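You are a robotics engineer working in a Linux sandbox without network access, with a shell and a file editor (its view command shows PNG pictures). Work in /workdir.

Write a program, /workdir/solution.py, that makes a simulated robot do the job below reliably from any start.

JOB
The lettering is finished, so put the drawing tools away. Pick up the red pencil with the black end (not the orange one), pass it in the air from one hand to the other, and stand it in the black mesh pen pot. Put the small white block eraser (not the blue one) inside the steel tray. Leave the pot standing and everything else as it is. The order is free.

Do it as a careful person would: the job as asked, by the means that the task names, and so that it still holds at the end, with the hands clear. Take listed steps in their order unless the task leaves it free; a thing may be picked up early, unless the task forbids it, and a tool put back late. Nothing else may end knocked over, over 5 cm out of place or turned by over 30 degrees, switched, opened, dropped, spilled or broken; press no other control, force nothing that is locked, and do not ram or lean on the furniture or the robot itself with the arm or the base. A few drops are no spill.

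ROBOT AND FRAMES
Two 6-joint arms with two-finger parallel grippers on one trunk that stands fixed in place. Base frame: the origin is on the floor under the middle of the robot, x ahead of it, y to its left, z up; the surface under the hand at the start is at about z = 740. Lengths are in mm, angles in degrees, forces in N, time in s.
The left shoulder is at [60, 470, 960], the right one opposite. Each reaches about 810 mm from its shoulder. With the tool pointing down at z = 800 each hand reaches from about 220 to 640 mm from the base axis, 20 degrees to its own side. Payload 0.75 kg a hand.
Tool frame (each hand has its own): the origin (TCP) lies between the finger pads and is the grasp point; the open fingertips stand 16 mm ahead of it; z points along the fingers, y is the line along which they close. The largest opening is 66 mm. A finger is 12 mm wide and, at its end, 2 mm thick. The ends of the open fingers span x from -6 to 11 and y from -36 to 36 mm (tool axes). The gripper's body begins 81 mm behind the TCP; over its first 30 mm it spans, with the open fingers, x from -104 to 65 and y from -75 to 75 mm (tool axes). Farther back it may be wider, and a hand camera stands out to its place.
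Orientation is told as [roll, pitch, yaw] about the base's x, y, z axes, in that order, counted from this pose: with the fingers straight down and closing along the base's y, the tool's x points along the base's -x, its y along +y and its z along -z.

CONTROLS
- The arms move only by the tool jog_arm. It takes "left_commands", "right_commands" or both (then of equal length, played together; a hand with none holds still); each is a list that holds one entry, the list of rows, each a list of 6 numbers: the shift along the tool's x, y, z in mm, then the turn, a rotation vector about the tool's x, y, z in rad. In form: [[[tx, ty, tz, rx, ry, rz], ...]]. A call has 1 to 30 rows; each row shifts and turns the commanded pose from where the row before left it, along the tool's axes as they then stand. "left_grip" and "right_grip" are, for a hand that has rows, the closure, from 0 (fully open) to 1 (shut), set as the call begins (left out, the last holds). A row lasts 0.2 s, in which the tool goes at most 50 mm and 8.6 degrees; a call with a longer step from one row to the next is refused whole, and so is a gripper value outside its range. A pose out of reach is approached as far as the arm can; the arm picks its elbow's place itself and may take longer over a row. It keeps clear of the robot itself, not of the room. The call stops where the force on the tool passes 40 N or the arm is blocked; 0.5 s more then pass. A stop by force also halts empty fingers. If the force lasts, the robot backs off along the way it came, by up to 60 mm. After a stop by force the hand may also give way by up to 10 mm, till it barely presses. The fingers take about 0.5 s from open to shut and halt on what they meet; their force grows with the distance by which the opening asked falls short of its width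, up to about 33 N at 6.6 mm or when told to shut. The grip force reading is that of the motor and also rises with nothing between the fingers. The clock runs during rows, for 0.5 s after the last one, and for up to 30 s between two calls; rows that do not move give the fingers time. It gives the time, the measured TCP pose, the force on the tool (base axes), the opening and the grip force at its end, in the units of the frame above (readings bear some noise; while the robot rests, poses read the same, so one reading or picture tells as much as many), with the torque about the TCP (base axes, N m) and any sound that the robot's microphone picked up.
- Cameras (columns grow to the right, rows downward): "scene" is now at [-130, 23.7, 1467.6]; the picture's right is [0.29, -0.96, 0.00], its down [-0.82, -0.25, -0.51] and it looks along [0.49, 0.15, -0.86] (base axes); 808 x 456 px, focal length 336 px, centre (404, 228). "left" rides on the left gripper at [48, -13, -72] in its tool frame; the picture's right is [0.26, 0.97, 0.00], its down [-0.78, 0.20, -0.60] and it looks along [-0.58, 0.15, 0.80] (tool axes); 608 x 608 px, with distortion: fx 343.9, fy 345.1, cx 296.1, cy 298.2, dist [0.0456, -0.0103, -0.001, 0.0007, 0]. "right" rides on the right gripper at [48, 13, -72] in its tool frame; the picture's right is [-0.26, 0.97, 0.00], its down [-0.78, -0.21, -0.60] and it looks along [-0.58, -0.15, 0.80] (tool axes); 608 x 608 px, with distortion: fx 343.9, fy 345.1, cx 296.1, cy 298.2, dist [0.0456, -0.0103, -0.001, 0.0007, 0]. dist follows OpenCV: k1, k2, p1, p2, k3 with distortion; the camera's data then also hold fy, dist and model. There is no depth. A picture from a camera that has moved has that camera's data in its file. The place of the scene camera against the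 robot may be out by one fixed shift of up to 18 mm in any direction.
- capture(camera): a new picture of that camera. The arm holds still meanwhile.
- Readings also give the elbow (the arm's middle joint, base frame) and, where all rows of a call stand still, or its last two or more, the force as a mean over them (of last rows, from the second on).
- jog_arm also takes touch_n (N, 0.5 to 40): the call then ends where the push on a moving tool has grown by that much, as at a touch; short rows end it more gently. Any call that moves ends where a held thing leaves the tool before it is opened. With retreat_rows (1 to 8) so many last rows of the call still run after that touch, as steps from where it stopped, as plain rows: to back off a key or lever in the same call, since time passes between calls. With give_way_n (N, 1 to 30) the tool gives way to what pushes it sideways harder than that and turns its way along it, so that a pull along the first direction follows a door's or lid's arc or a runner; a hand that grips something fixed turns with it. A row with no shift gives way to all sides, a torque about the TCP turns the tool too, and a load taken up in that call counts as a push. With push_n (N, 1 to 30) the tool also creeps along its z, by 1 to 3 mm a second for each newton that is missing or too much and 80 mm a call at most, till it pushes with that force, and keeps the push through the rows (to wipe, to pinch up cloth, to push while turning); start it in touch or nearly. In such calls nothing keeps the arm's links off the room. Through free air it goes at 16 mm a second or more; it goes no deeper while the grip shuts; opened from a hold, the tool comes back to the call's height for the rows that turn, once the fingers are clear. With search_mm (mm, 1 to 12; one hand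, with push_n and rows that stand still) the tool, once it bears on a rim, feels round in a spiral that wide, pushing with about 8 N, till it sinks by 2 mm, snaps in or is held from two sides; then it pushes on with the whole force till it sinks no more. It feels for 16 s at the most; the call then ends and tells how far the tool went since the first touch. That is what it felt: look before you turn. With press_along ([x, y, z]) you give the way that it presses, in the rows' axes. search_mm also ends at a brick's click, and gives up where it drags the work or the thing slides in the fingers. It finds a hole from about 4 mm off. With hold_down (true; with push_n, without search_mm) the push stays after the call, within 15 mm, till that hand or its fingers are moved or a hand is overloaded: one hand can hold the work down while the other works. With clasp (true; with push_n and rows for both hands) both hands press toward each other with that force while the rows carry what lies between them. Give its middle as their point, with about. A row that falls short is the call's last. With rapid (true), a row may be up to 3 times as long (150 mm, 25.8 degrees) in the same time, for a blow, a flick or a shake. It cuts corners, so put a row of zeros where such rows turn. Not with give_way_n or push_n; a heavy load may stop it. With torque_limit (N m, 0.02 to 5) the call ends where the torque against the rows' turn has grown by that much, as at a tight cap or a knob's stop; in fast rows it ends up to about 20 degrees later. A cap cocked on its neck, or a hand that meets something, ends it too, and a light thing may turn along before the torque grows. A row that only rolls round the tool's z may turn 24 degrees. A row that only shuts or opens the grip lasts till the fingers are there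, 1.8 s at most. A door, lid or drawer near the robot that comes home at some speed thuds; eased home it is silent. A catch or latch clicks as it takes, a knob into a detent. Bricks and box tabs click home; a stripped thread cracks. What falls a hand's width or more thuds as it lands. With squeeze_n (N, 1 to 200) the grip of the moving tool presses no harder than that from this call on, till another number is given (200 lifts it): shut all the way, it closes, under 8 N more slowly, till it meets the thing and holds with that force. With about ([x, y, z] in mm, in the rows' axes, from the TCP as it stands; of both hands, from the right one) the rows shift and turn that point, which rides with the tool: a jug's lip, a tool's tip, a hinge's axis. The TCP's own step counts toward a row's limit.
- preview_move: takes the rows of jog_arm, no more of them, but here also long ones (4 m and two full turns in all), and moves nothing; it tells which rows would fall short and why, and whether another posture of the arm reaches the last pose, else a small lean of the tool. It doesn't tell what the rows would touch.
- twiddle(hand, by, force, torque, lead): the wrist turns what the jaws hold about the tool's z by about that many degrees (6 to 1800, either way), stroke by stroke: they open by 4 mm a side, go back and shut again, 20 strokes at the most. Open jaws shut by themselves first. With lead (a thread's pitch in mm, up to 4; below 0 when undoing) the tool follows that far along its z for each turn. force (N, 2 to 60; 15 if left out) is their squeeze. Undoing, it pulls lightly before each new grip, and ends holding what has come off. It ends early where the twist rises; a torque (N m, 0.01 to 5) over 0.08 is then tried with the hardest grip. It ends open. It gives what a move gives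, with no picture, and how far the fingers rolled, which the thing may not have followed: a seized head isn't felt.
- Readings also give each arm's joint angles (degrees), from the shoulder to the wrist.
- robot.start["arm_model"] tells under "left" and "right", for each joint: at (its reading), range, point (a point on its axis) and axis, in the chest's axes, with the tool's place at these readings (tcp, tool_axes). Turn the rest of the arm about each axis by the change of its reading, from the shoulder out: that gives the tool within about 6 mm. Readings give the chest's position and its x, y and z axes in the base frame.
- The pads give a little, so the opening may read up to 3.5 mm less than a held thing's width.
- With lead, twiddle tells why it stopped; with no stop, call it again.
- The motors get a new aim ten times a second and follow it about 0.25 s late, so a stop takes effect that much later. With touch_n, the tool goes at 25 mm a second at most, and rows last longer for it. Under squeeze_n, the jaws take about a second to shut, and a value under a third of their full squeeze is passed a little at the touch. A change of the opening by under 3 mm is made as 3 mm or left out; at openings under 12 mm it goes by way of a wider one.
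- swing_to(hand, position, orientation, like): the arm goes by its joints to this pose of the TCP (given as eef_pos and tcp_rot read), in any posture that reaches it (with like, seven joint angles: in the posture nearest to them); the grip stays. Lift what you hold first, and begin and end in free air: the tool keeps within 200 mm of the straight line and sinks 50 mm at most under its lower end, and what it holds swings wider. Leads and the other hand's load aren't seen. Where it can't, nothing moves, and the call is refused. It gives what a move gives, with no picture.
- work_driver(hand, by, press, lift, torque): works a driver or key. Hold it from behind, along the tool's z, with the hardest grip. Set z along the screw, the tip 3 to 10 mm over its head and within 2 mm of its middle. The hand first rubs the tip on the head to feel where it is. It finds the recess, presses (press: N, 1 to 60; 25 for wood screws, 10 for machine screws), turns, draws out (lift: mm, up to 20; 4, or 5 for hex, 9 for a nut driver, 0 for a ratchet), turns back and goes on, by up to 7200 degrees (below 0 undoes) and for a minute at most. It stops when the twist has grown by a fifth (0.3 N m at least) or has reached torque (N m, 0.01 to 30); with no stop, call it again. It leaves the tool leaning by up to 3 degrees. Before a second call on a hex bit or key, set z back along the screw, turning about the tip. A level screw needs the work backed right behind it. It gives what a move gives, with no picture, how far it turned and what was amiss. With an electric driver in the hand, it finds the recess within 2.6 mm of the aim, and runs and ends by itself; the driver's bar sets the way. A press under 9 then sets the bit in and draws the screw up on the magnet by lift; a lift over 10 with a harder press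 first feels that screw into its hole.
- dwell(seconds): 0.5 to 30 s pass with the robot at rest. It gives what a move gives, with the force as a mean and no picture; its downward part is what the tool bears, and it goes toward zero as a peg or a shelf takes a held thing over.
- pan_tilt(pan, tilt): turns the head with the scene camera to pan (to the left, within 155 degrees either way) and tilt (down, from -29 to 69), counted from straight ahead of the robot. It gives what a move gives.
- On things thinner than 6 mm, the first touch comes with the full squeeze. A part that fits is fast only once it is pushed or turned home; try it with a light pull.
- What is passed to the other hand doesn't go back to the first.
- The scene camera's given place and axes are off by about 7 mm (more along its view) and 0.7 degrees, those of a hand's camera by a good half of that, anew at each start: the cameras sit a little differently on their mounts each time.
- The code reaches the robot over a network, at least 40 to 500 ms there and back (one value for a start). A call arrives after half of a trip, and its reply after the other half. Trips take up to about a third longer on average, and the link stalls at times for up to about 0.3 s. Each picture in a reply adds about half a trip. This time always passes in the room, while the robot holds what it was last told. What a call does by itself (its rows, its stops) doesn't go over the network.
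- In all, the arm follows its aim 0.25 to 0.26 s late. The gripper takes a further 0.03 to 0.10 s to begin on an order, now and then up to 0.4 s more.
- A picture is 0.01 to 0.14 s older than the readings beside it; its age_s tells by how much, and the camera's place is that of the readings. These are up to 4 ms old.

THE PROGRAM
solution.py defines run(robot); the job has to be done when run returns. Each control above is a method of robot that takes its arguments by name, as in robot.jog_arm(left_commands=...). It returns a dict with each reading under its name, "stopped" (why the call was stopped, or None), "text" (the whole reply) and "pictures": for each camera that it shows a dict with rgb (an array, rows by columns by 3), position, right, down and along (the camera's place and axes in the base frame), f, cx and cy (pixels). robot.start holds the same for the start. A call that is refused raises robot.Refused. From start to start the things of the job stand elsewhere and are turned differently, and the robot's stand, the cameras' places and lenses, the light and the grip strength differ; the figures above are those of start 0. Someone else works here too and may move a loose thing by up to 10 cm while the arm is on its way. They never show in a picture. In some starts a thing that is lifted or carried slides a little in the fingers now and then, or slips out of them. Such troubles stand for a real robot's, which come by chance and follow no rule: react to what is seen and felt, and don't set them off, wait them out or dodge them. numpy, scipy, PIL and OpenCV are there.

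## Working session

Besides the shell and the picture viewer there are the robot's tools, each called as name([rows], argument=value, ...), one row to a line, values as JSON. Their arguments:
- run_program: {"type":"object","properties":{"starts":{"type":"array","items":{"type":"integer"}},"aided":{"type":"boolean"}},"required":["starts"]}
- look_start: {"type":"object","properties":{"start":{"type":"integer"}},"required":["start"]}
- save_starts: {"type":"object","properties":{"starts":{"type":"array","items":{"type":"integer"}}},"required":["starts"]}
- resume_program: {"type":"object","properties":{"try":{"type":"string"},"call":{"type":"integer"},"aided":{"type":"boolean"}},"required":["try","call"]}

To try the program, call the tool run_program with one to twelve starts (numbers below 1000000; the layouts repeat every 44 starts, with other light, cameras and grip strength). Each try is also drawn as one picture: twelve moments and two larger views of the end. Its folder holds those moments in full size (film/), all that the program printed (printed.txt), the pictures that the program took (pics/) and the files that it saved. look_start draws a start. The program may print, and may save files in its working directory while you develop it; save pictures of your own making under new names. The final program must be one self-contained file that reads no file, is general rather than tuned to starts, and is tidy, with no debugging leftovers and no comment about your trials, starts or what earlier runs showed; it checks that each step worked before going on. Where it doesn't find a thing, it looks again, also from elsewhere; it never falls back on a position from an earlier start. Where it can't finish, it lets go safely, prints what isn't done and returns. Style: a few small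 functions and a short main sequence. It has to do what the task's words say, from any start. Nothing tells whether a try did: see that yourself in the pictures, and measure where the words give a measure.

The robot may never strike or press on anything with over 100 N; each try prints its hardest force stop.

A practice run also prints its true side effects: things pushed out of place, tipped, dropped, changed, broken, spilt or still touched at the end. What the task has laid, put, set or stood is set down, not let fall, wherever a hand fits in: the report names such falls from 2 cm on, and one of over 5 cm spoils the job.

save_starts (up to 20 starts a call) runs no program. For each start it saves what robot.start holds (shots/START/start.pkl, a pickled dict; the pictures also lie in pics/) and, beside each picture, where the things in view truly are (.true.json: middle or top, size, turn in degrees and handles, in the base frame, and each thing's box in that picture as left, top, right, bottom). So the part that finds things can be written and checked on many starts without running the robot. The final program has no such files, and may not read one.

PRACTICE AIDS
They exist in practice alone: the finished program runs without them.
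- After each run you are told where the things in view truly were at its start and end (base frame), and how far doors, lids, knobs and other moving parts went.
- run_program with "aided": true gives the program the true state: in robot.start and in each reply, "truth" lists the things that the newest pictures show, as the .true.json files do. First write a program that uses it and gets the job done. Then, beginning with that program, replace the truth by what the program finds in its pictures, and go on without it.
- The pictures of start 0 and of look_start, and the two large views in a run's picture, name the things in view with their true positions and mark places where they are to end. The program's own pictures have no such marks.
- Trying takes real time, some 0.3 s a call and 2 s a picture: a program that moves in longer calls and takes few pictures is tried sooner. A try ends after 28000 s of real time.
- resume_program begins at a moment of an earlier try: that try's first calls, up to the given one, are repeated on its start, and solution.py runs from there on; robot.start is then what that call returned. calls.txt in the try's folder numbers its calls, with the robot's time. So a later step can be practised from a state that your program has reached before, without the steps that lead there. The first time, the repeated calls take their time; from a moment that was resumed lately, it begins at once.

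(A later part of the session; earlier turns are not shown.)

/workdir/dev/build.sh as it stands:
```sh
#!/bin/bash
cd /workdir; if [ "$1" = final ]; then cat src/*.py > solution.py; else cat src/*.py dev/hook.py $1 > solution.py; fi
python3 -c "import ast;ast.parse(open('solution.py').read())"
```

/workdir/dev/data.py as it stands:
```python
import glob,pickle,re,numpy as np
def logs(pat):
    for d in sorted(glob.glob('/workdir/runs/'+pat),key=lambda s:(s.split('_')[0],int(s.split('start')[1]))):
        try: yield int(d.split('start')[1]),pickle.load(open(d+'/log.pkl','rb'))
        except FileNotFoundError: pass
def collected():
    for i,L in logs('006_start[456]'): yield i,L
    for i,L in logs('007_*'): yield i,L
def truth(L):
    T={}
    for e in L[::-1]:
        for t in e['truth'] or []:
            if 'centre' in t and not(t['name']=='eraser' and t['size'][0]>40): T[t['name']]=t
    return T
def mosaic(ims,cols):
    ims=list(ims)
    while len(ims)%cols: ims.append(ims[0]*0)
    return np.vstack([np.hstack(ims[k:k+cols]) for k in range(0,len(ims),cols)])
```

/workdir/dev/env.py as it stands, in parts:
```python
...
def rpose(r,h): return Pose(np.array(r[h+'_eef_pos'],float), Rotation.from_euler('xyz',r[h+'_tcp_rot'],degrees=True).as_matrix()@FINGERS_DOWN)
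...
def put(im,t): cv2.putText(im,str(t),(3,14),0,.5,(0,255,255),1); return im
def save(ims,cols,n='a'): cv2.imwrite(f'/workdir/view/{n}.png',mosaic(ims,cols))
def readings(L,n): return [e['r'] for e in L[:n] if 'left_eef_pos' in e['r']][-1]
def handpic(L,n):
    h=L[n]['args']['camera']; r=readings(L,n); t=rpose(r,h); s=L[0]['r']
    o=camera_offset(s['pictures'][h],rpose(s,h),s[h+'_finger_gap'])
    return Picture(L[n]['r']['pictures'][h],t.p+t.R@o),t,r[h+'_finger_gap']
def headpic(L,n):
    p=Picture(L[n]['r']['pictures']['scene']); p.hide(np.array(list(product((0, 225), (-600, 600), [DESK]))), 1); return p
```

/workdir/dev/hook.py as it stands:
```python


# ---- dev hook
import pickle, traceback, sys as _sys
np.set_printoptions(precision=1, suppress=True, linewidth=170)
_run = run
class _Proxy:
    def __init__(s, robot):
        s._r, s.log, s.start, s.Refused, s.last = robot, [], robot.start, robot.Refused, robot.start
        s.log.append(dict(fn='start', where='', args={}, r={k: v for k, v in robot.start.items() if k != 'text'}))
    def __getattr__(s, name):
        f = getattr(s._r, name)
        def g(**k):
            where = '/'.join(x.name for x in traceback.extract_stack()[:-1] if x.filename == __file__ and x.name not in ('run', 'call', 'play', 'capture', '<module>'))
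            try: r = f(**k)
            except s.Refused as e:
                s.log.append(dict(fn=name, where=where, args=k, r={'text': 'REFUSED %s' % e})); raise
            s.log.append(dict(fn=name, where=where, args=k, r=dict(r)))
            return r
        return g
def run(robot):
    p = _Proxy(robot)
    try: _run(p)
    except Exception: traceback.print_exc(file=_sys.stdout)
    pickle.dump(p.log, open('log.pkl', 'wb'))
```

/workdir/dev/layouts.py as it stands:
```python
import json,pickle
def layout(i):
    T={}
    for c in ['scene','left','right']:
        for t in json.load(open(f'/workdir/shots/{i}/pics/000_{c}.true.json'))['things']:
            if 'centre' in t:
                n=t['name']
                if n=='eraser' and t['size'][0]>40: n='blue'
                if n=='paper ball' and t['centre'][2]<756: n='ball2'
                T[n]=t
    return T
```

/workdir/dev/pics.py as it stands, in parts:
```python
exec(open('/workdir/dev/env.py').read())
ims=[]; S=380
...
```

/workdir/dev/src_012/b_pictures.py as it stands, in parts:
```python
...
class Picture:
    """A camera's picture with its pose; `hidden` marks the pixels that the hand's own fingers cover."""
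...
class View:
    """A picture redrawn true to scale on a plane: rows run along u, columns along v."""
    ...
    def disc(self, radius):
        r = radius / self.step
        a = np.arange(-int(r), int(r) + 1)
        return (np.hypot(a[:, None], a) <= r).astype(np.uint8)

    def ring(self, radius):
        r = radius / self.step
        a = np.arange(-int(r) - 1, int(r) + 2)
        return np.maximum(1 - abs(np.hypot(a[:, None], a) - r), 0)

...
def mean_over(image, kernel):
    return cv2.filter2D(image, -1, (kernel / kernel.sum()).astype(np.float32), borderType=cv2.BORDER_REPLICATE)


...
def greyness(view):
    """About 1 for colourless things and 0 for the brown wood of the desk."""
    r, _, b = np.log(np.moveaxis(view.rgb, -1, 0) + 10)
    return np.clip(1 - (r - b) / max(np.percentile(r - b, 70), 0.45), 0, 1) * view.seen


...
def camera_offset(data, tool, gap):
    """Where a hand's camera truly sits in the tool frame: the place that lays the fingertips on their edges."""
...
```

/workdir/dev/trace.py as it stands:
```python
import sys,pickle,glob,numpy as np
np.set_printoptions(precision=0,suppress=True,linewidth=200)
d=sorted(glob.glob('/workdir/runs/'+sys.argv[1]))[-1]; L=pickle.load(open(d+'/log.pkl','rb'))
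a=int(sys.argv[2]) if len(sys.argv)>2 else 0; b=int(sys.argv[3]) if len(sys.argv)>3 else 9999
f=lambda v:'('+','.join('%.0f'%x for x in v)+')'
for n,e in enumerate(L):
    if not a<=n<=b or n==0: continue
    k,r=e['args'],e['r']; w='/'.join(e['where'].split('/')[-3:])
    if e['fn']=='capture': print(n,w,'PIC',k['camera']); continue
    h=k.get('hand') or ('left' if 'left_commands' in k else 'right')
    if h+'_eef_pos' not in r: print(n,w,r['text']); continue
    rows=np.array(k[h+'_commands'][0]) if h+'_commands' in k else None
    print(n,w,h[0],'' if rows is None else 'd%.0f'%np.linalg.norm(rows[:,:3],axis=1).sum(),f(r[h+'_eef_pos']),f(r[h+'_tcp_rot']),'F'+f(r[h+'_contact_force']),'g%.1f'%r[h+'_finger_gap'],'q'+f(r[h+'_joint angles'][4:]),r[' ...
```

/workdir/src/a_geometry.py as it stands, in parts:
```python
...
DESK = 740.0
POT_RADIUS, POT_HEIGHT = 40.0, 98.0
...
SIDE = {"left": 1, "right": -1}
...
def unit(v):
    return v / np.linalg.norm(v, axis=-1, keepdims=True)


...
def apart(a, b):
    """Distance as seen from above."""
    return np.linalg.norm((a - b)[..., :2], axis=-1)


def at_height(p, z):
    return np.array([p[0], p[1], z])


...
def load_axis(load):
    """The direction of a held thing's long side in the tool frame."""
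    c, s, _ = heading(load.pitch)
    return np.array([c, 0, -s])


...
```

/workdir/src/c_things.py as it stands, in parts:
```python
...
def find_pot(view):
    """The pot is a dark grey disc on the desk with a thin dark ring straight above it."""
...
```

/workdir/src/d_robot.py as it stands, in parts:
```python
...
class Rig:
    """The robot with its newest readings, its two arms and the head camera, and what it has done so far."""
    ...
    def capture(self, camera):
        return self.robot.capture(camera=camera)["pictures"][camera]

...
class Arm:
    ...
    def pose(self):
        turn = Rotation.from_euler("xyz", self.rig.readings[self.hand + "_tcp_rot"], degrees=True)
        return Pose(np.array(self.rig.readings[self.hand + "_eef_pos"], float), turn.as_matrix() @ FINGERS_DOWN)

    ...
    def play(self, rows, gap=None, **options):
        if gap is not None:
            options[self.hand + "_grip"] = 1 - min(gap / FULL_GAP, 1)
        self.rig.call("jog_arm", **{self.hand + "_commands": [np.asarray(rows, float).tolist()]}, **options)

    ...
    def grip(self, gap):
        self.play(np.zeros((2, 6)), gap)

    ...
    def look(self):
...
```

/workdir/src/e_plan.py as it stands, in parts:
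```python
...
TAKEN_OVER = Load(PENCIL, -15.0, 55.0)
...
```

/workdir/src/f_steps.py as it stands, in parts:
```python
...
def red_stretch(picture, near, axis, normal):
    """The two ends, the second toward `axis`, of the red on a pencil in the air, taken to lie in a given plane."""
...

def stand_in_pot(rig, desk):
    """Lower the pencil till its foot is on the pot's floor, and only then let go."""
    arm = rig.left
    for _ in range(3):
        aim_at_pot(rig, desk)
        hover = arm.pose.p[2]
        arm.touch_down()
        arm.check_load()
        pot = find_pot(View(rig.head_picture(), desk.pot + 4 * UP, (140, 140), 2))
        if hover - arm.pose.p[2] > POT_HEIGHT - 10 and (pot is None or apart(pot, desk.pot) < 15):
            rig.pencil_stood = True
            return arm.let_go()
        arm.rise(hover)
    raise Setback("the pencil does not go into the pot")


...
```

View /workdir/view/a.png

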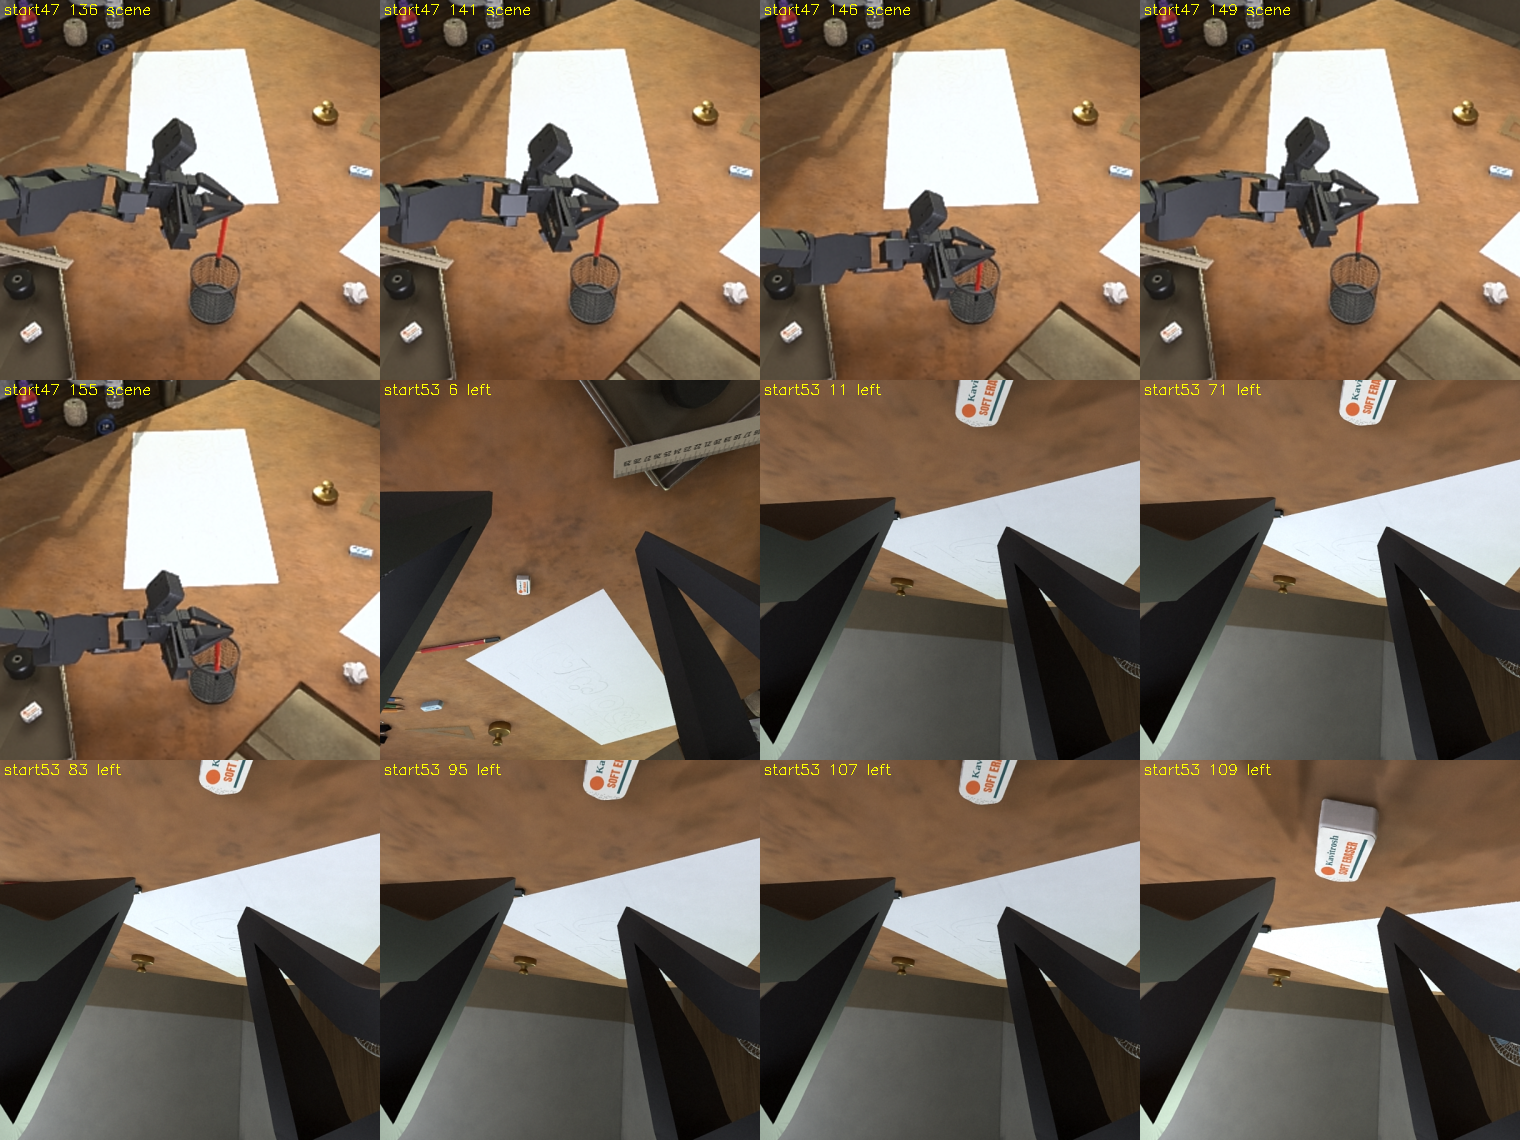

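```bash
cd /workdir && cat > dev/x2.py <<'E'
def _run(robot):
    robot.start['pictures']={h:robot.capture(camera=h)['pictures'][h] for h in SIDE}
    rig=Rig(robot); l=rig.left
    p0=l.pose; out=[]
    l.play([[0,0,10,0,0,0]])
    for k in range(13):
        l.play([[0,0,3.5,0,0,0]]); l.grip(0); 
        out.append('%.0f:%.1f/%.1f'%((l.pose.p-p0.p)@p0.R[:,2],l.gap,rig.right.gap)); l.look()
        l.grip(30)
    print(' '.join(out))
E
dev/build.sh dev/x2.py; for s in 44 51 55; do python3 dev/trace.py 013_start$s 1 200 | grep -n "take_top/sight_top" | grep -v locate | head -1; done; head -5 runs/013_start44/calls.txt;  python3 dev/trace.py 013_start44 100 106
```

```text
102:102 take_top/sight_top/look PIC left
71:71 take_top/sight_top/look PIC left
99:99 take_top/sight_top/look PIC left
1 2.4 s swing_to
2 3.5 s jog_arm
3 5.6 s swing_to
4 7.4 s pan_tilt
5 7.8 s capture
100 take_top/move/jog l d30 (444,2,1014) (-146,-88,55) F(14,-9,-7) g65.6 q(-68,-63,52) 
101 take_top/move/jog l d19 (440,-1,1032) (-174,-87,84) F(15,-10,-6) g65.6 q(-67,-62,52) 
102 take_top/sight_top/look PIC left
103 take_top/move/jog l d32 (441,-28,1054) (158,-86,112) F(-12,11,1) g65.6 q(-67,-58,54) 
104 take_top/move/jog l d19 (443,-32,1034) (175,-87,95) F(-13,12,2) g65.6 q(-67,-58,54) 
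105 hand_over/take_top/grip l d0 (442,-34,1035) (-174,-87,84) F(-12,11,2) g3.5 q(-67,-58,54) 
106 hand_over/let_go/grip r d0 (430,-58,962) (171,-87,-81) F(-3,-2,2) g32.1 q(115,72,-141) 
```

resume_program(try="013_start44", call=102)

```text
start 44: the program ran to its end; ended at 259 s after 55 calls; force stops 0; side effects: pencil is still touched; picture: runs/014_start44/film.png
truly, at the start (base frame, mm): HB pencil middle [552.0, -111.0, 744.0], turned -81.0 degrees; pen pot top [410.0, 17.0, 744.0], turned -149.0 degrees; eraser middle [453.0, -64.0, 745.0], turned 61.0 degrees; steel tray top [360.0, 253.0, 744.0], turned -166.0 degrees; pen pot middle [410.0, 17.0, 789.0], turned -149.0 degrees; pot sharpener middle [426.0, 267.0, 760.0], turned -135.0 degrees; steel tray middle [360.0, 253.0, 753.0], turned -166.0 degrees; paper ball middle [403.0, -332.0, 757.0]; ruler middle [505.0, 315.0, 764.0], turned -112.0 degrees; sponge middle [304.0, -417.0, 756.0]; practice sheet middle [487.0, -459.0, 740.0], its own corners [[509.0, -332.0, 740.0], [361.0, -481.0, 740.0], [465.0, -585.0, 740.0], [614.0, -437.0, 740.0]], 100% lying open; paper ball middle [276.0, -516.0, 755.0]
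truly, at the end (base frame, mm): HB pencil middle [440.0, -40.0, 990.0], turned -97.0 degrees; pen pot top [410.0, 17.0, 744.0], turned -149.0 degrees; eraser middle [351.0, 256.0, 749.0], turned 148.0 degrees; steel tray top [360.0, 253.0, 744.0], turned -166.0 degrees; pen pot middle [410.0, 17.0, 789.0], turned -149.0 degrees; paper ball middle [403.0, -332.0, 757.0]; pot sharpener middle [426.0, 267.0, 760.0], turned -135.0 degrees; steel tray middle [360.0, 253.0, 753.0], turned -166.0 degrees; sponge middle [304.0, -417.0, 756.0]; ruler middle [505.0, 315.0, 764.0], turned -111.0 degrees
truly, parts that move: shavings drawer slides from 0 (shut) to 46 (open) mm: 0 at the start, 0 to 0 on the way, 0 at the end
11:6.2/6.2 15:6.2/6.2 18:5.7/6.2 21:5.1/6.2 25:3.5/6.2 27:2.7/6.2 32:3.0/6.2 35:1.9/6.2 38:1.6/6.2 42:0.8/6.2 46:0.3/6.2 49:0.0/6.2 53:0.0/6.2
```

resume_program(try="013_start51", call=71)

```text
start 51: the program ran to its end; ended at 205 s after 55 calls; force stops 0; side effects: pencil is still touched; picture: runs/015_start51/film.png
truly, at the start (base frame, mm): HB pencil middle [534.0, -218.0, 744.0], turned 160.0 degrees; pen pot top [325.0, -5.0, 744.0], turned 116.0 degrees; eraser middle [601.0, 96.0, 745.0], turned 168.0 degrees; steel tray top [395.0, 289.0, 744.0], turned -166.0 degrees; pen pot middle [325.0, -5.0, 789.0], turned 116.0 degrees; steel tray middle [395.0, 289.0, 753.0], turned -166.0 degrees; pot sharpener middle [462.0, 302.0, 760.0], turned -135.0 degrees; ruler middle [540.0, 350.0, 764.0], turned -112.0 degrees; paper ball middle [438.0, -296.0, 757.0]; sponge middle [339.0, -382.0, 756.0]
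truly, at the end (base frame, mm): HB pencil middle [428.0, 31.0, 975.0], turned 97.0 degrees; pen pot top [325.0, -5.0, 744.0], turned 116.0 degrees; eraser middle [368.0, 280.0, 749.0], turned 152.0 degrees; steel tray top [395.0, 289.0, 744.0], turned -166.0 degrees; pen pot middle [325.0, -5.0, 789.0], turned 116.0 degrees; steel tray middle [395.0, 289.0, 753.0], turned -166.0 degrees; pot sharpener middle [462.0, 302.0, 760.0], turned -135.0 degrees; paper ball middle [438.0, -296.0, 757.0]; ruler middle [540.0, 350.0, 764.0], turned -111.0 degrees
truly, parts that move: sharpener crank turns from 0 (shut) to 360 (open) degrees: 0 at the start, 0 to 0 on the way, 0 at the end; shavings drawer slides from 0 (shut) to 46 (open) mm: 0 at the start, 0 to 0 on the way, 0 at the end
11:0.0/6.8 14:0.0/6.8 18:0.0/6.8 20:0.0/6.8 23:0.0/6.8 28:0.0/6.8 31:0.0/6.8 35:0.0/6.0 39:0.0/6.0 42:0.0/6.0 45:6.0/6.0 48:6.2/6.0 52:6.2/6.0
```

```bash
cd /workdir && python3 - <<'E'
exec(open('/workdir/dev/env.py').read())
ims=[]
for pat,src in (('014_*','013_start44'),('015_*','013_start51')):
    i,L=next(logs(pat)); _,L0=next(logs(src)); s=L0[0]['r']
    o=camera_offset(s['pictures']['left'],rpose(s,'left'),s['left_finger_gap'])
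    k=0
    for n,e in enumerate(L):
        if e['fn']=='capture' and n>3:
            r=readings(L,n); t=rpose(r,'left'); pic=Picture(e['r']['pictures']['left'],t.p+t.R@o)
            ax=-t.R@load_axis(TAKEN_OVER)
            try:
                a,b=red_stretch(pic,t.p-35*ax,ax,t.R[:,1]-0.0*ax)
                a,b=(a-t.p)@t.R,(b-t.p)@t.R; z=a[2]+(b[2]-a[2])*(0-a[0])/(b[0]-a[0])
            except Setback: z=np.nan;a=b=0
            print(i,n,'gap %.1f'%r['left_finger_gap'],t.p,'z %.1f'%z,a,b)
            if k%2==0: ims.append(put(cv2.resize(e['r']['pictures']['left']['rgb'][:400,150:450,::-1],(210,280)),'%d g%.1f'%(n,r['left_finger_gap'])))
            k+=1
save(ims,7)
E
```

```text
44 6 gap 6.2 [ 438.7  -11.5 1042.8] z -9.0 [57.1 -0.   7.1] [10.9 -0.  -5.9]
44 10 gap 6.2 [ 437.9  -14.9 1046. ] z -12.0 [56.9 -0.   2.2] [12.2  0.  -8.9]
44 14 gap 5.7 [ 437.8  -17.3 1050.1] z -15.4 [56.1 -0.   1.2] [ 15.8  -0.  -10.7]
44 18 gap 5.1 [ 438.4  -21.  1052.1] z 30.8 [63.7  0.  79.5] [-3.8  0.  27.9]
44 22 gap 3.5 [ 439.1  -24.6 1052.2] z 19.7 [63.4  0.  84.5] [-0.9  0.  18.7]
44 26 gap 2.7 [ 439.8  -27.  1053.3] z 20.7 [64.8 -0.  91.2] [-2.2 -0.  18.3]
44 30 gap 3.0 [ 440.   -31.7 1051.9] z 14.7 [63.3  0.  80.5] [-2.5 -0.  12.1]
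44 34 gap 1.9 [ 440.1  -35.  1053.1] z 18.3 [62.2 -0.  63.5] [-3.3 -0.  15.9]
44 38 gap 1.6 [ 440.   -37.7 1053.5] z 15.5 [62.1 -0.  60.9] [-3.3 -0.  13.1]
44 42 gap 0.8 [ 439.9  -41.6 1052.9] z 5.7 [61.3  0.  46.3] [-2.   0.   4.3]
44 46 gap 0.3 [ 440.   -45.4 1053. ] z 2.8 [60.6 -0.  37.9] [-1.7 -0.   1.8]
44 50 gap 0.0 [ 439.4  -48.6 1052.7] z -0.7 [59.1  0.  25.8] [-0.3  0.  -0.8]
44 54 gap 0.0 [ 439.2  -52.3 1052.5] z -5.2 [58.4 -0.  19.2] [ 0.2 -0.  -5.1]
51 6 gap 0.0 [ 442.5   73.8 1042.6] z -16.3 [ 59.   -0.  -11.2] [ 19.1   0.  -14.7]
51 10 gap 0.0 [ 441.7   70.8 1044.8] z -21.2 [ 58.4  -0.  -14.8] [ 20.7  -0.  -18.9]
51 14 gap 0.0 [ 441.7   66.9 1047.8] z -22.6 [ 58.7   0.  -15.7] [ 20.9   0.  -20.1]
51 18 gap 0.0 [ 441.5   64.  1049.2] z -21.6 [ 58.   -0.  -17.4] [ 21.1  -0.  -20. ]
51 22 gap 0.0 [ 441.4   60.9 1047.9] z -20.9 [ 58.6  -0.  -16.3] [ 19.7  -0.  -19.4]
51 26 gap 0.0 [ 442.4   56.6 1047.6] z -7.2 [ 57.5   0.  -12.8] [15.6  0.  -8.7]
51 30 gap 0.0 [ 441.3   53.2 1048.2] z 14.3 [ 57.1  -0.  -25.1] [ 3.4 -0.  12. ]
51 34 gap 0.0 [ 441.4   49.8 1047.3] z 9.4 [61.5  0.  17.9] [ 7.   0.  10.4]
51 38 gap 0.0 [ 442.3   45.6 1046.6] z -6.2 [ 57.5  -0.  -15.9] [14.  -0.  -8.6]
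51 42 gap 0.0 [ 442.1   42.6 1045.3] z -6.0 [ 57.5  -0.  -15.9] [14.1 -0.  -8.4]
51 46 gap 6.0 [ 442.5   39.8 1045.4] z 8.4 [ 58.5   0.  -13.1] [ 3.1 -0.   7.3]
51 50 gap 6.2 [ 442.3   36.4 1045.4] z 5.6 [ 58.9  -0.  -14.7] [2.1 0.  4.9]
51 54 gap 6.2 [ 442.1   33.  1044.6] z 3.4 [ 58.2  -0.  -17.5] [1.6 0.  2.8]
```

View /workdir/view/a.png

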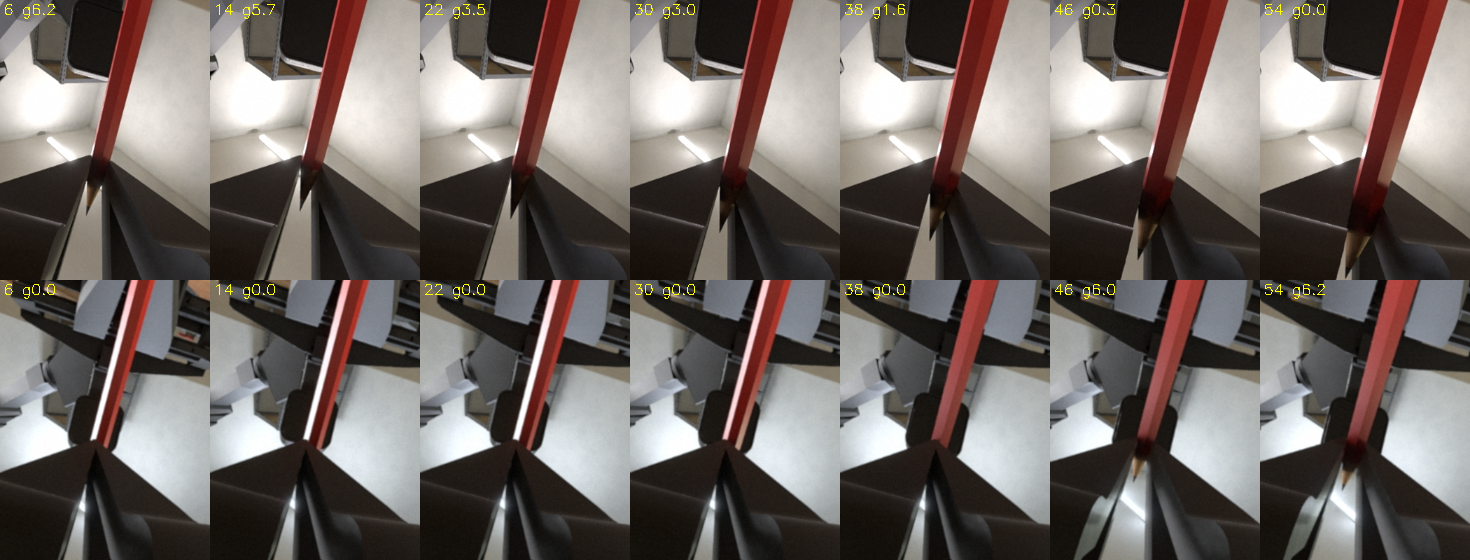

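```bash
cd /workdir && python3 - <<'E'
exec(open('/workdir/dev/env.py').read())
ims=[]
for i,L in logs('013_*'):
    for n,e in enumerate(L):
        if e['fn']=='capture' and 'stand_in_pot' in e['where']:
            T={t['name']:t for t in e['r']['truth'] if 'centre' in t}; p=T['HB pencil']; t=rpose(readings(L,n),'left')
            d=np.array([np.cos(np.radians(p['tilt']))*np.cos(np.radians(p['yaw'])),np.cos(np.radians(p['tilt']))*np.sin(np.radians(p['yaw'])),-np.sin(np.radians(p['tilt']))])
            foot=np.array(p['centre'])+86*d; pot=np.array(T['pen pot']['centre']); pic=headpic(L,n)
            v=View(pic,at_height(pot,744),(140,140),2); seen=find_pot(v)
            try:
                dn=t.R@load_axis(TAKEN_OVER); u,l=red_stretch(pic,t.p+65*dn,dn,t.R[:,1]); ln=np.linalg.norm(u-l); dd=unit(l-u); sl=np.degrees(np.arctan2(dd@t.R[:,2],dd@t.R[:,0]))
            except Setback: ln=sl=0
            print(i,n,'aim' if 'aim' in e['where'] else 'BOT','pitch%.0f'%np.degrees(np.arccos(-t.R[2,2])),'slant true %.0f seen %.0f len %.0f'%(np.degrees(np.arctan2(d@t.R[:,2],d@t.R[:,0])),sl,ln),'foot-pot',foot-at_height(pot,744),'lean',np.degrees(d[:2]),'seen',seen if seen is None else seen[:2]-pot[:2])
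            if 'aim' not in e['where']: ims.append(put(cv2.resize(pic.rgb[120:320,300:520,::-1].astype(np.uint8),(396,360),interpolation=cv2.INTER_CUBIC),i))
save(ims[:2]+ims[3:],4)
E
python3 dev/trace.py 013_start53 186 197
```

```text
44 114 aim pitch75 slant true 16 seen 16 len 104 foot-pot [-13.7 -12.2 136.1] lean [-1.8 -0.8] seen [-16.  16.]
44 116 aim pitch74 slant true 16 seen 15 len 104 foot-pot [-15.8  -1.1 137.1] lean [-1.9 -0.7] seen [-16.  16.]
44 122 BOT pitch76 slant true 16 seen 14 len 99 foot-pot [-4.8 -3.   0.1] lean [ 0.1 -2. ] seen [-16.  16.]
47 136 aim pitch75 slant true 16 seen 13 len 96 foot-pot [ -6.4  -6.8 108.1] lean [-1.6 -1.2] seen [-12.   6.]
47 141 aim pitch76 slant true 14 seen 13 len 96 foot-pot [  3.6  -1.6 100. ] lean [-0.9 -0.4] seen [-12.   6.]
47 146 BOT pitch79 slant true 11 seen 12 len 93 foot-pot [ 3.4 -7.4  0. ] lean [ 1.  -0.3] seen [26. 36.]
47 149 aim pitch77 slant true 13 seen 15 len 96 foot-pot [  4.  -1. 111.] lean [ 0. -0.] seen [-12.   6.]
47 155 BOT pitch80 slant true 11 seen 14 len 96 foot-pot [ 6.3 -6.9  0.1] lean [ 1.6 -1.3] seen [-14.   6.]
51 90 aim pitch75 slant true 15 seen 15 len 107 foot-pot [-16.5   4.  127. ] lean [ 1. -0.] seen [-2. -6.]
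51 93 aim pitch75 slant true 15 seen 15 len 106 foot-pot [  0.5   2.  126. ] lean [1. 0.] seen [-2. -6.]
51 98 BOT pitch77 slant true 13 seen 14 len 105 foot-pot [ 4. -3.  0.] lean [-0. -0.] seen [-2. -6.]
52 96 aim pitch75 slant true 16 seen 15 len 89 foot-pot [ 10.5   8.8 118.1] lean [ 3.  -0.2] seen [-12.  20.]
52 98 aim pitch75 slant true 16 seen 15 len 90 foot-pot [  0.9   0.1 122.2] lean [ 3.9 -0.6] seen [-12.  20.]
52 104 BOT pitch78 slant true 15 seen 14 len 83 foot-pot [ 4.4 -8.1 -0.5] lean [ 5.6 -2. ] seen [-4. 22.]
53 188 aim pitch75 slant true 15 seen 14 len 86 foot-pot [  0.   4. 132.] lean [-0. -0.] seen [ 0. 12.]
53 193 BOT pitch76 slant true 14 seen 11 len 84 foot-pot [-0.7  2.8 -1. ] lean [0.9 0.5] seen [ 0. 12.]
54 112 aim pitch76 slant true 14 seen 14 len 92 foot-pot [  7.  -4. 131.] lean [0. 0.] seen [2. 2.]
54 114 aim pitch76 slant true 14 seen 14 len 92 foot-pot [ -2.   2. 128.] lean [0. 0.] seen [2. 2.]
54 120 BOT pitch79 slant true 12 seen 13 len 84 foot-pot [ 0.6 -2.5  0.1] lean [ 1.7 -1. ] seen [0. 2.]
55 118 aim pitch75 slant true 12 seen 12 len 106 foot-pot [-16.2   0.3 131.1] lean [-0.8  2.9] seen [94. 52.]
55 121 aim pitch78 slant true 11 seen 11 len 108 foot-pot [123.1  57.2 129. ] lean [-0.6  0.8] seen [-12.   4.]
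55 124 aim pitch79 slant true 10 seen 12 len 109 foot-pot [  1.6   2.4 130. ] lean [0.4 0.9] seen [140.  74.]
55 130 BOT pitch81 slant true 7 seen 10 len 92 foot-pot [-2.8  3.8  0.1] lean [0.8 1.8] seen None
56 109 aim pitch75 slant true 14 seen 13 len 94 foot-pot [ 19.9   1.  134. ] lean [-0.7  0.7] seen [-2. 10.]
56 111 aim pitch77 slant true 13 seen 12 len 94 foot-pot [  1.   1. 134.] lean [ 0. -0.] seen [-2. 10.]
56 117 BOT pitch80 slant true 10 seen 9 len 79 foot-pot [ 1. -0.  0.] lean [ 0. -0.] seen [14. 48.]
186 aim_at_pot/move/jog l d193 (426,-132,1013) (-0,-75,-80) F(-13,16,1) g3.4 q(-92,-28,84) 
187 aim_at_pot/move/jog l d5 (426,-139,1014) (2,-75,-82) F(-12,17,2) g3.4 q(-95,-27,86) 
188 stand_in_pot/aim_at_pot/head_picture PIC scene
189 put_pencil_away/stand_in_pot/touch_down l d0 (427,-141,974) (3,-75,-83) F(3,-1,6) g3.4 q(-82,-27,73) 
190 put_pencil_away/stand_in_pot/touch_down l d0 (427,-140,926) (3,-75,-83) F(-1,2,5) g3.4 q(-72,-28,61) 
191 put_pencil_away/stand_in_pot/touch_down l d0 (426,-140,885) (3,-75,-83) F(-8,12,10) g3.4 q(-64,-30,52) 
192 put_pencil_away/stand_in_pot/touch_down l d0 (426,-141,885) (4,-76,-83) F(-6,7,10) g3.4 q(-63,-30,51) 
193 put_pencil_away/stand_in_pot/head_picture PIC scene
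194 stand_in_pot/let_go/grip l d0 (426,-141,875) (3,-75,-82) F(-5,8,5) g29.4 q(-63,-30,51) 
195 back_off/move/jog l d95 (407,-58,888) (-2,-73,-78) F(10,-14,-10) g29.4 q(-58,-38,41) 
196 rise/move/jog l d92 (404,-53,977) (-3,-73,-77) F(-1,-1,-8) g29.4 q(-73,-33,60) 
197 park/park/grip l d0 (405,-53,977) (-3,-73,-77) F(3,-2,-8) g65.9 q(-73,-33,60) 
```

View /workdir/view/a.png

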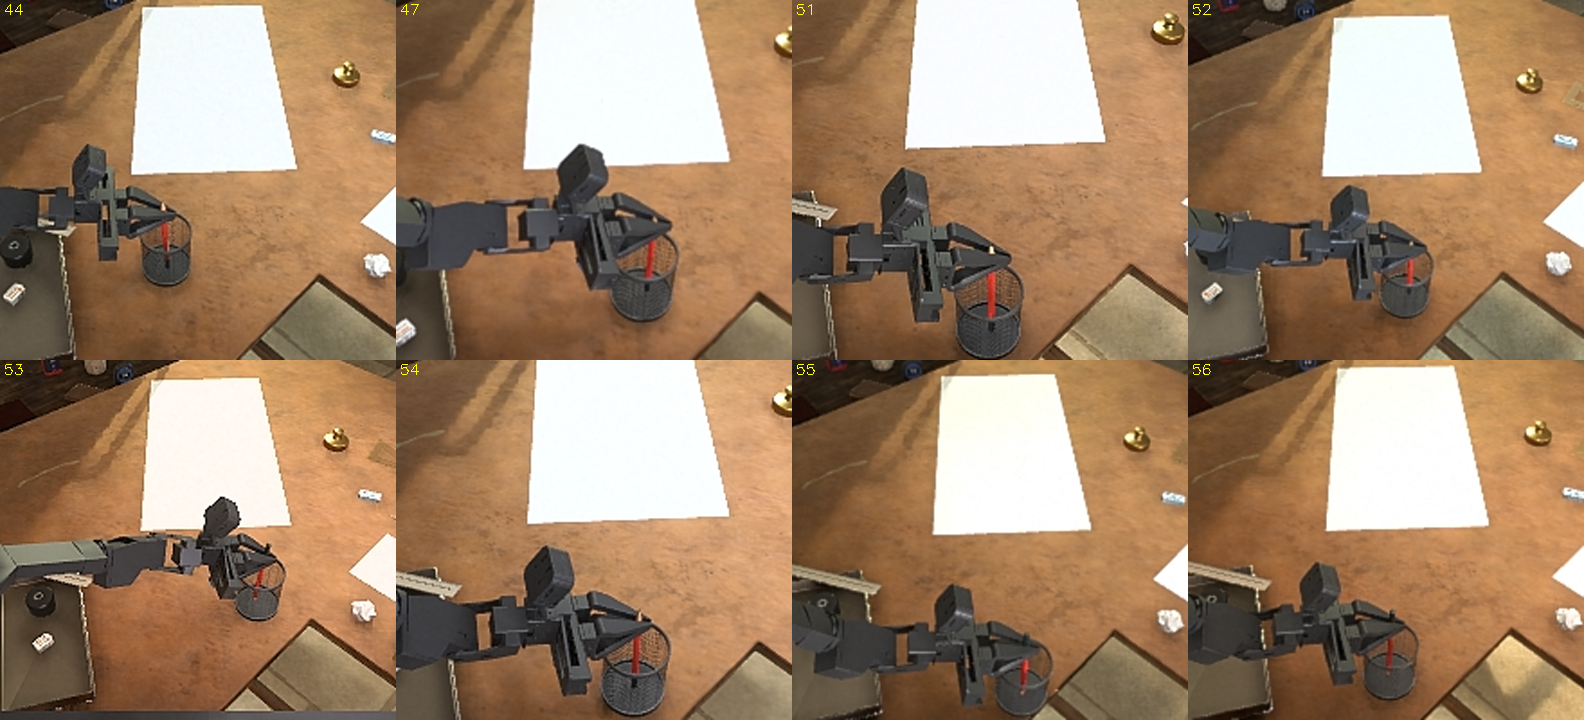

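```bash
cd /workdir && cat > dev/pot_eval.py <<'E'
exec(open('/workdir/dev/env.py').read())
D=[]
for pat in sys.argv[1:]:
  for i,L in logs(pat):
    seen=set()
    for n,e in enumerate(L):
        if e['fn']=='capture':
            T={t['name']:t for t in e['r'].get('truth') or [] if 'centre' in t}
            if 'pen pot' not in T: continue
            w=e['where']; cam=e['args']['camera']
            tag='hand' if cam!='scene' else 'aim' if 'aim' in w else 'bot' if 'stand_in' in w else 'survey' if 'survey' in w.split('/')[-2] else 'other'
            if cam!='scene' and 'look_over' not in w: continue
            if tag in seen and tag in('survey',): continue
            seen.add(tag)
            pic=headpic(L,n) if cam=='scene' else handpic(L,n)[0]
            pic.rgb=pic.rgb.astype(np.uint8)
            D.append((i,n,tag,pic,np.array(T['pen pot']['centre'])))
pickle.dump(D,open('/tmp/potD.pkl','wb')); print(len(D))
E
python3 dev/pot_eval.py '011_*' '012_*' '013_*'
cat > /tmp/pe.py <<'E'
exec(open('/workdir/dev/env.py').read())
D=pickle.load(open('/tmp/potD.pkl','rb'))
def terms(view):
    rim = View(view.picture, at_height(view.middle, DESK + POT_HEIGHT - 2), view.half, view.step)
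    light = np.log(rim.rgb[..., 0] + 20)
    thin = np.minimum(cv2.morphologyEx(light, cv2.MORPH_BLACKHAT, rim.disc(6)), 0.4) / 0.4
    base = greyness(view) * (view.rgb[..., 0] < 0.75 * np.median(view.rgb[..., 0]))
    solid = cv2.morphologyEx((greyness(rim) * (rim.rgb[..., 0] < 0.75 * np.median(view.rgb[..., 0]))).astype(np.float32),cv2.MORPH_OPEN,rim.disc(4))
    a=mean_over(thin, rim.ring(POT_RADIUS - 1.5)); b=mean_over(base, view.disc(POT_RADIUS - 4))
    out=mean_over(thin, rim.ring(POT_RADIUS + 6)+rim.ring(POT_RADIUS - 9))
    sur=mean_over(base,view.ring(POT_RADIUS+9))
    op=mean_over(solid,rim.disc(POT_RADIUS-6))
    return dict(old=a*b, con=(a-out)*b, sur=a*np.maximum(b-sur,0), op=a*b*(1-op), consur=np.maximum(a-out,0)*np.maximum(b-sur,0), half=np.maximum(a-.7*out,0)*np.maximum(b-.6*sur,0))
R={}
for i,n,tag,pic,c in D:
    if tag=='hand': continue
    pic.rgb=pic.rgb.astype(np.float32)
    v=View(pic,at_height(c,744),(200,200),2); d=apart(v.points,c)
    for k,s in terms(v).items():
        R.setdefault((tag,k),[]).append((s[d<34].max(),s[d>55].max(),i,n))
for k,v in sorted(R.items()):
    a=np.array(v); r=a[:,0]/a[:,1]; j=r.argmin()
    print(k,len(a),'true min %.2f med %.2f | false max %.2f | ratio min %.2f (%d/%d) p10 %.2f'%(a[:,0].min(),np.median(a[:,0]),a[:,1].max(),r.min(),a[j,2],a[j,3],np.percentile(r,10)))
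E
python3 /tmp/pe.py
```

```text
197Traceback (most recent call last):
  File "/tmp/pe.py", line 19, in <module>
    for k,s in terms(v).items():
               ~~~~~^^^
  File "/tmp/pe.py", line 10, in terms
    out=mean_over(thin, rim.ring(POT_RADIUS + 6)+rim.ring(POT_RADIUS - 9))
                        ~~~~~~~~~~~~~~~~~~~~~~~~^~~~~~~~~~~~~~~~~~~~~~~~~
ValueError: operands could not be broadcast together with shapes (49,49) (33,33) 
```

```bash
cd /workdir && sed -i 's/out=mean_over(thin, rim.ring(POT_RADIUS + 6)+rim.ring(POT_RADIUS - 9))/out=(mean_over(thin, rim.ring(POT_RADIUS + 6))+mean_over(thin,rim.ring(POT_RADIUS - 9)))\/2/' /tmp/pe.py && python3 /tmp/pe.py
```

```text
('aim', 'con') 17 true min 0.14 med 0.40 | false max 0.16 | ratio min 0.89 (55/118) p10 2.29
('aim', 'consur') 17 true min 0.14 med 0.38 | false max 0.06 | ratio min 2.30 (55/118) p10 4.52
('aim', 'half') 17 true min 0.15 med 0.42 | false max 0.14 | ratio min 1.47 (55/118) p10 2.71
('aim', 'old') 17 true min 0.18 med 0.54 | false max 0.37 | ratio min 0.72 (55/118) p10 1.22
('aim', 'op') 17 true min 0.18 med 0.44 | false max 0.22 | ratio min 1.44 (55/118) p10 1.84
('aim', 'sur') 17 true min 0.18 med 0.48 | false max 0.22 | ratio min 1.40 (55/118) p10 2.42
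('bot', 'con') 37 true min 0.03 med 0.38 | false max 0.17 | ratio min 0.43 (55/130) p10 1.37
('bot', 'consur') 37 true min 0.03 med 0.36 | false max 0.07 | ratio min 0.95 (55/130) p10 3.25
('bot', 'half') 37 true min 0.04 med 0.38 | false max 0.12 | ratio min 0.81 (55/130) p10 2.16
('bot', 'old') 37 true min 0.06 med 0.46 | false max 0.44 | ratio min 0.53 (55/130) p10 1.10
('bot', 'op') 37 true min 0.05 med 0.44 | false max 0.44 | ratio min 0.50 (55/130) p10 1.36
('bot', 'sur') 37 true min 0.06 med 0.43 | false max 0.17 | ratio min 1.15 (55/130) p10 2.84
('other', 'con') 79 true min 0.17 med 0.47 | false max 0.13 | ratio min 3.24 (30/94) p10 4.66
('other', 'consur') 79 true min 0.15 med 0.41 | false max 0.07 | ratio min 5.78 (30/94) p10 12.71
('other', 'half') 79 true min 0.18 med 0.45 | false max 0.12 | ratio min 3.74 (30/94) p10 6.14
('other', 'old') 79 true min 0.23 med 0.54 | false max 0.26 | ratio min 2.14 (44/37) p10 2.72
('other', 'op') 79 true min 0.17 med 0.50 | false max 0.24 | ratio min 2.18 (47/52) p10 3.85
('other', 'sur') 79 true min 0.21 med 0.49 | false max 0.13 | ratio min 3.88 (30/94) p10 6.23
('survey', 'con') 6 true min 0.27 med 0.42 | false max 0.05 | ratio min 10.00 (53/4) p10 10.35
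('survey', 'consur') 6 true min 0.26 med 0.38 | false max 0.02 | ratio min 17.13 (47/4) p10 19.35
('survey', 'half') 6 true min 0.28 med 0.42 | false max 0.03 | ratio min 13.64 (53/4) p10 13.92
('survey', 'old') 6 true min 0.31 med 0.50 | false max 0.08 | ratio min 5.68 (55/4) p10 6.77
('survey', 'op') 6 true min 0.24 med 0.44 | false max 0.07 | ratio min 7.97 (53/4) p10 8.79
('survey', 'sur') 6 true min 0.31 med 0.46 | false max 0.05 | ratio min 11.53 (53/4) p10 12.01
```

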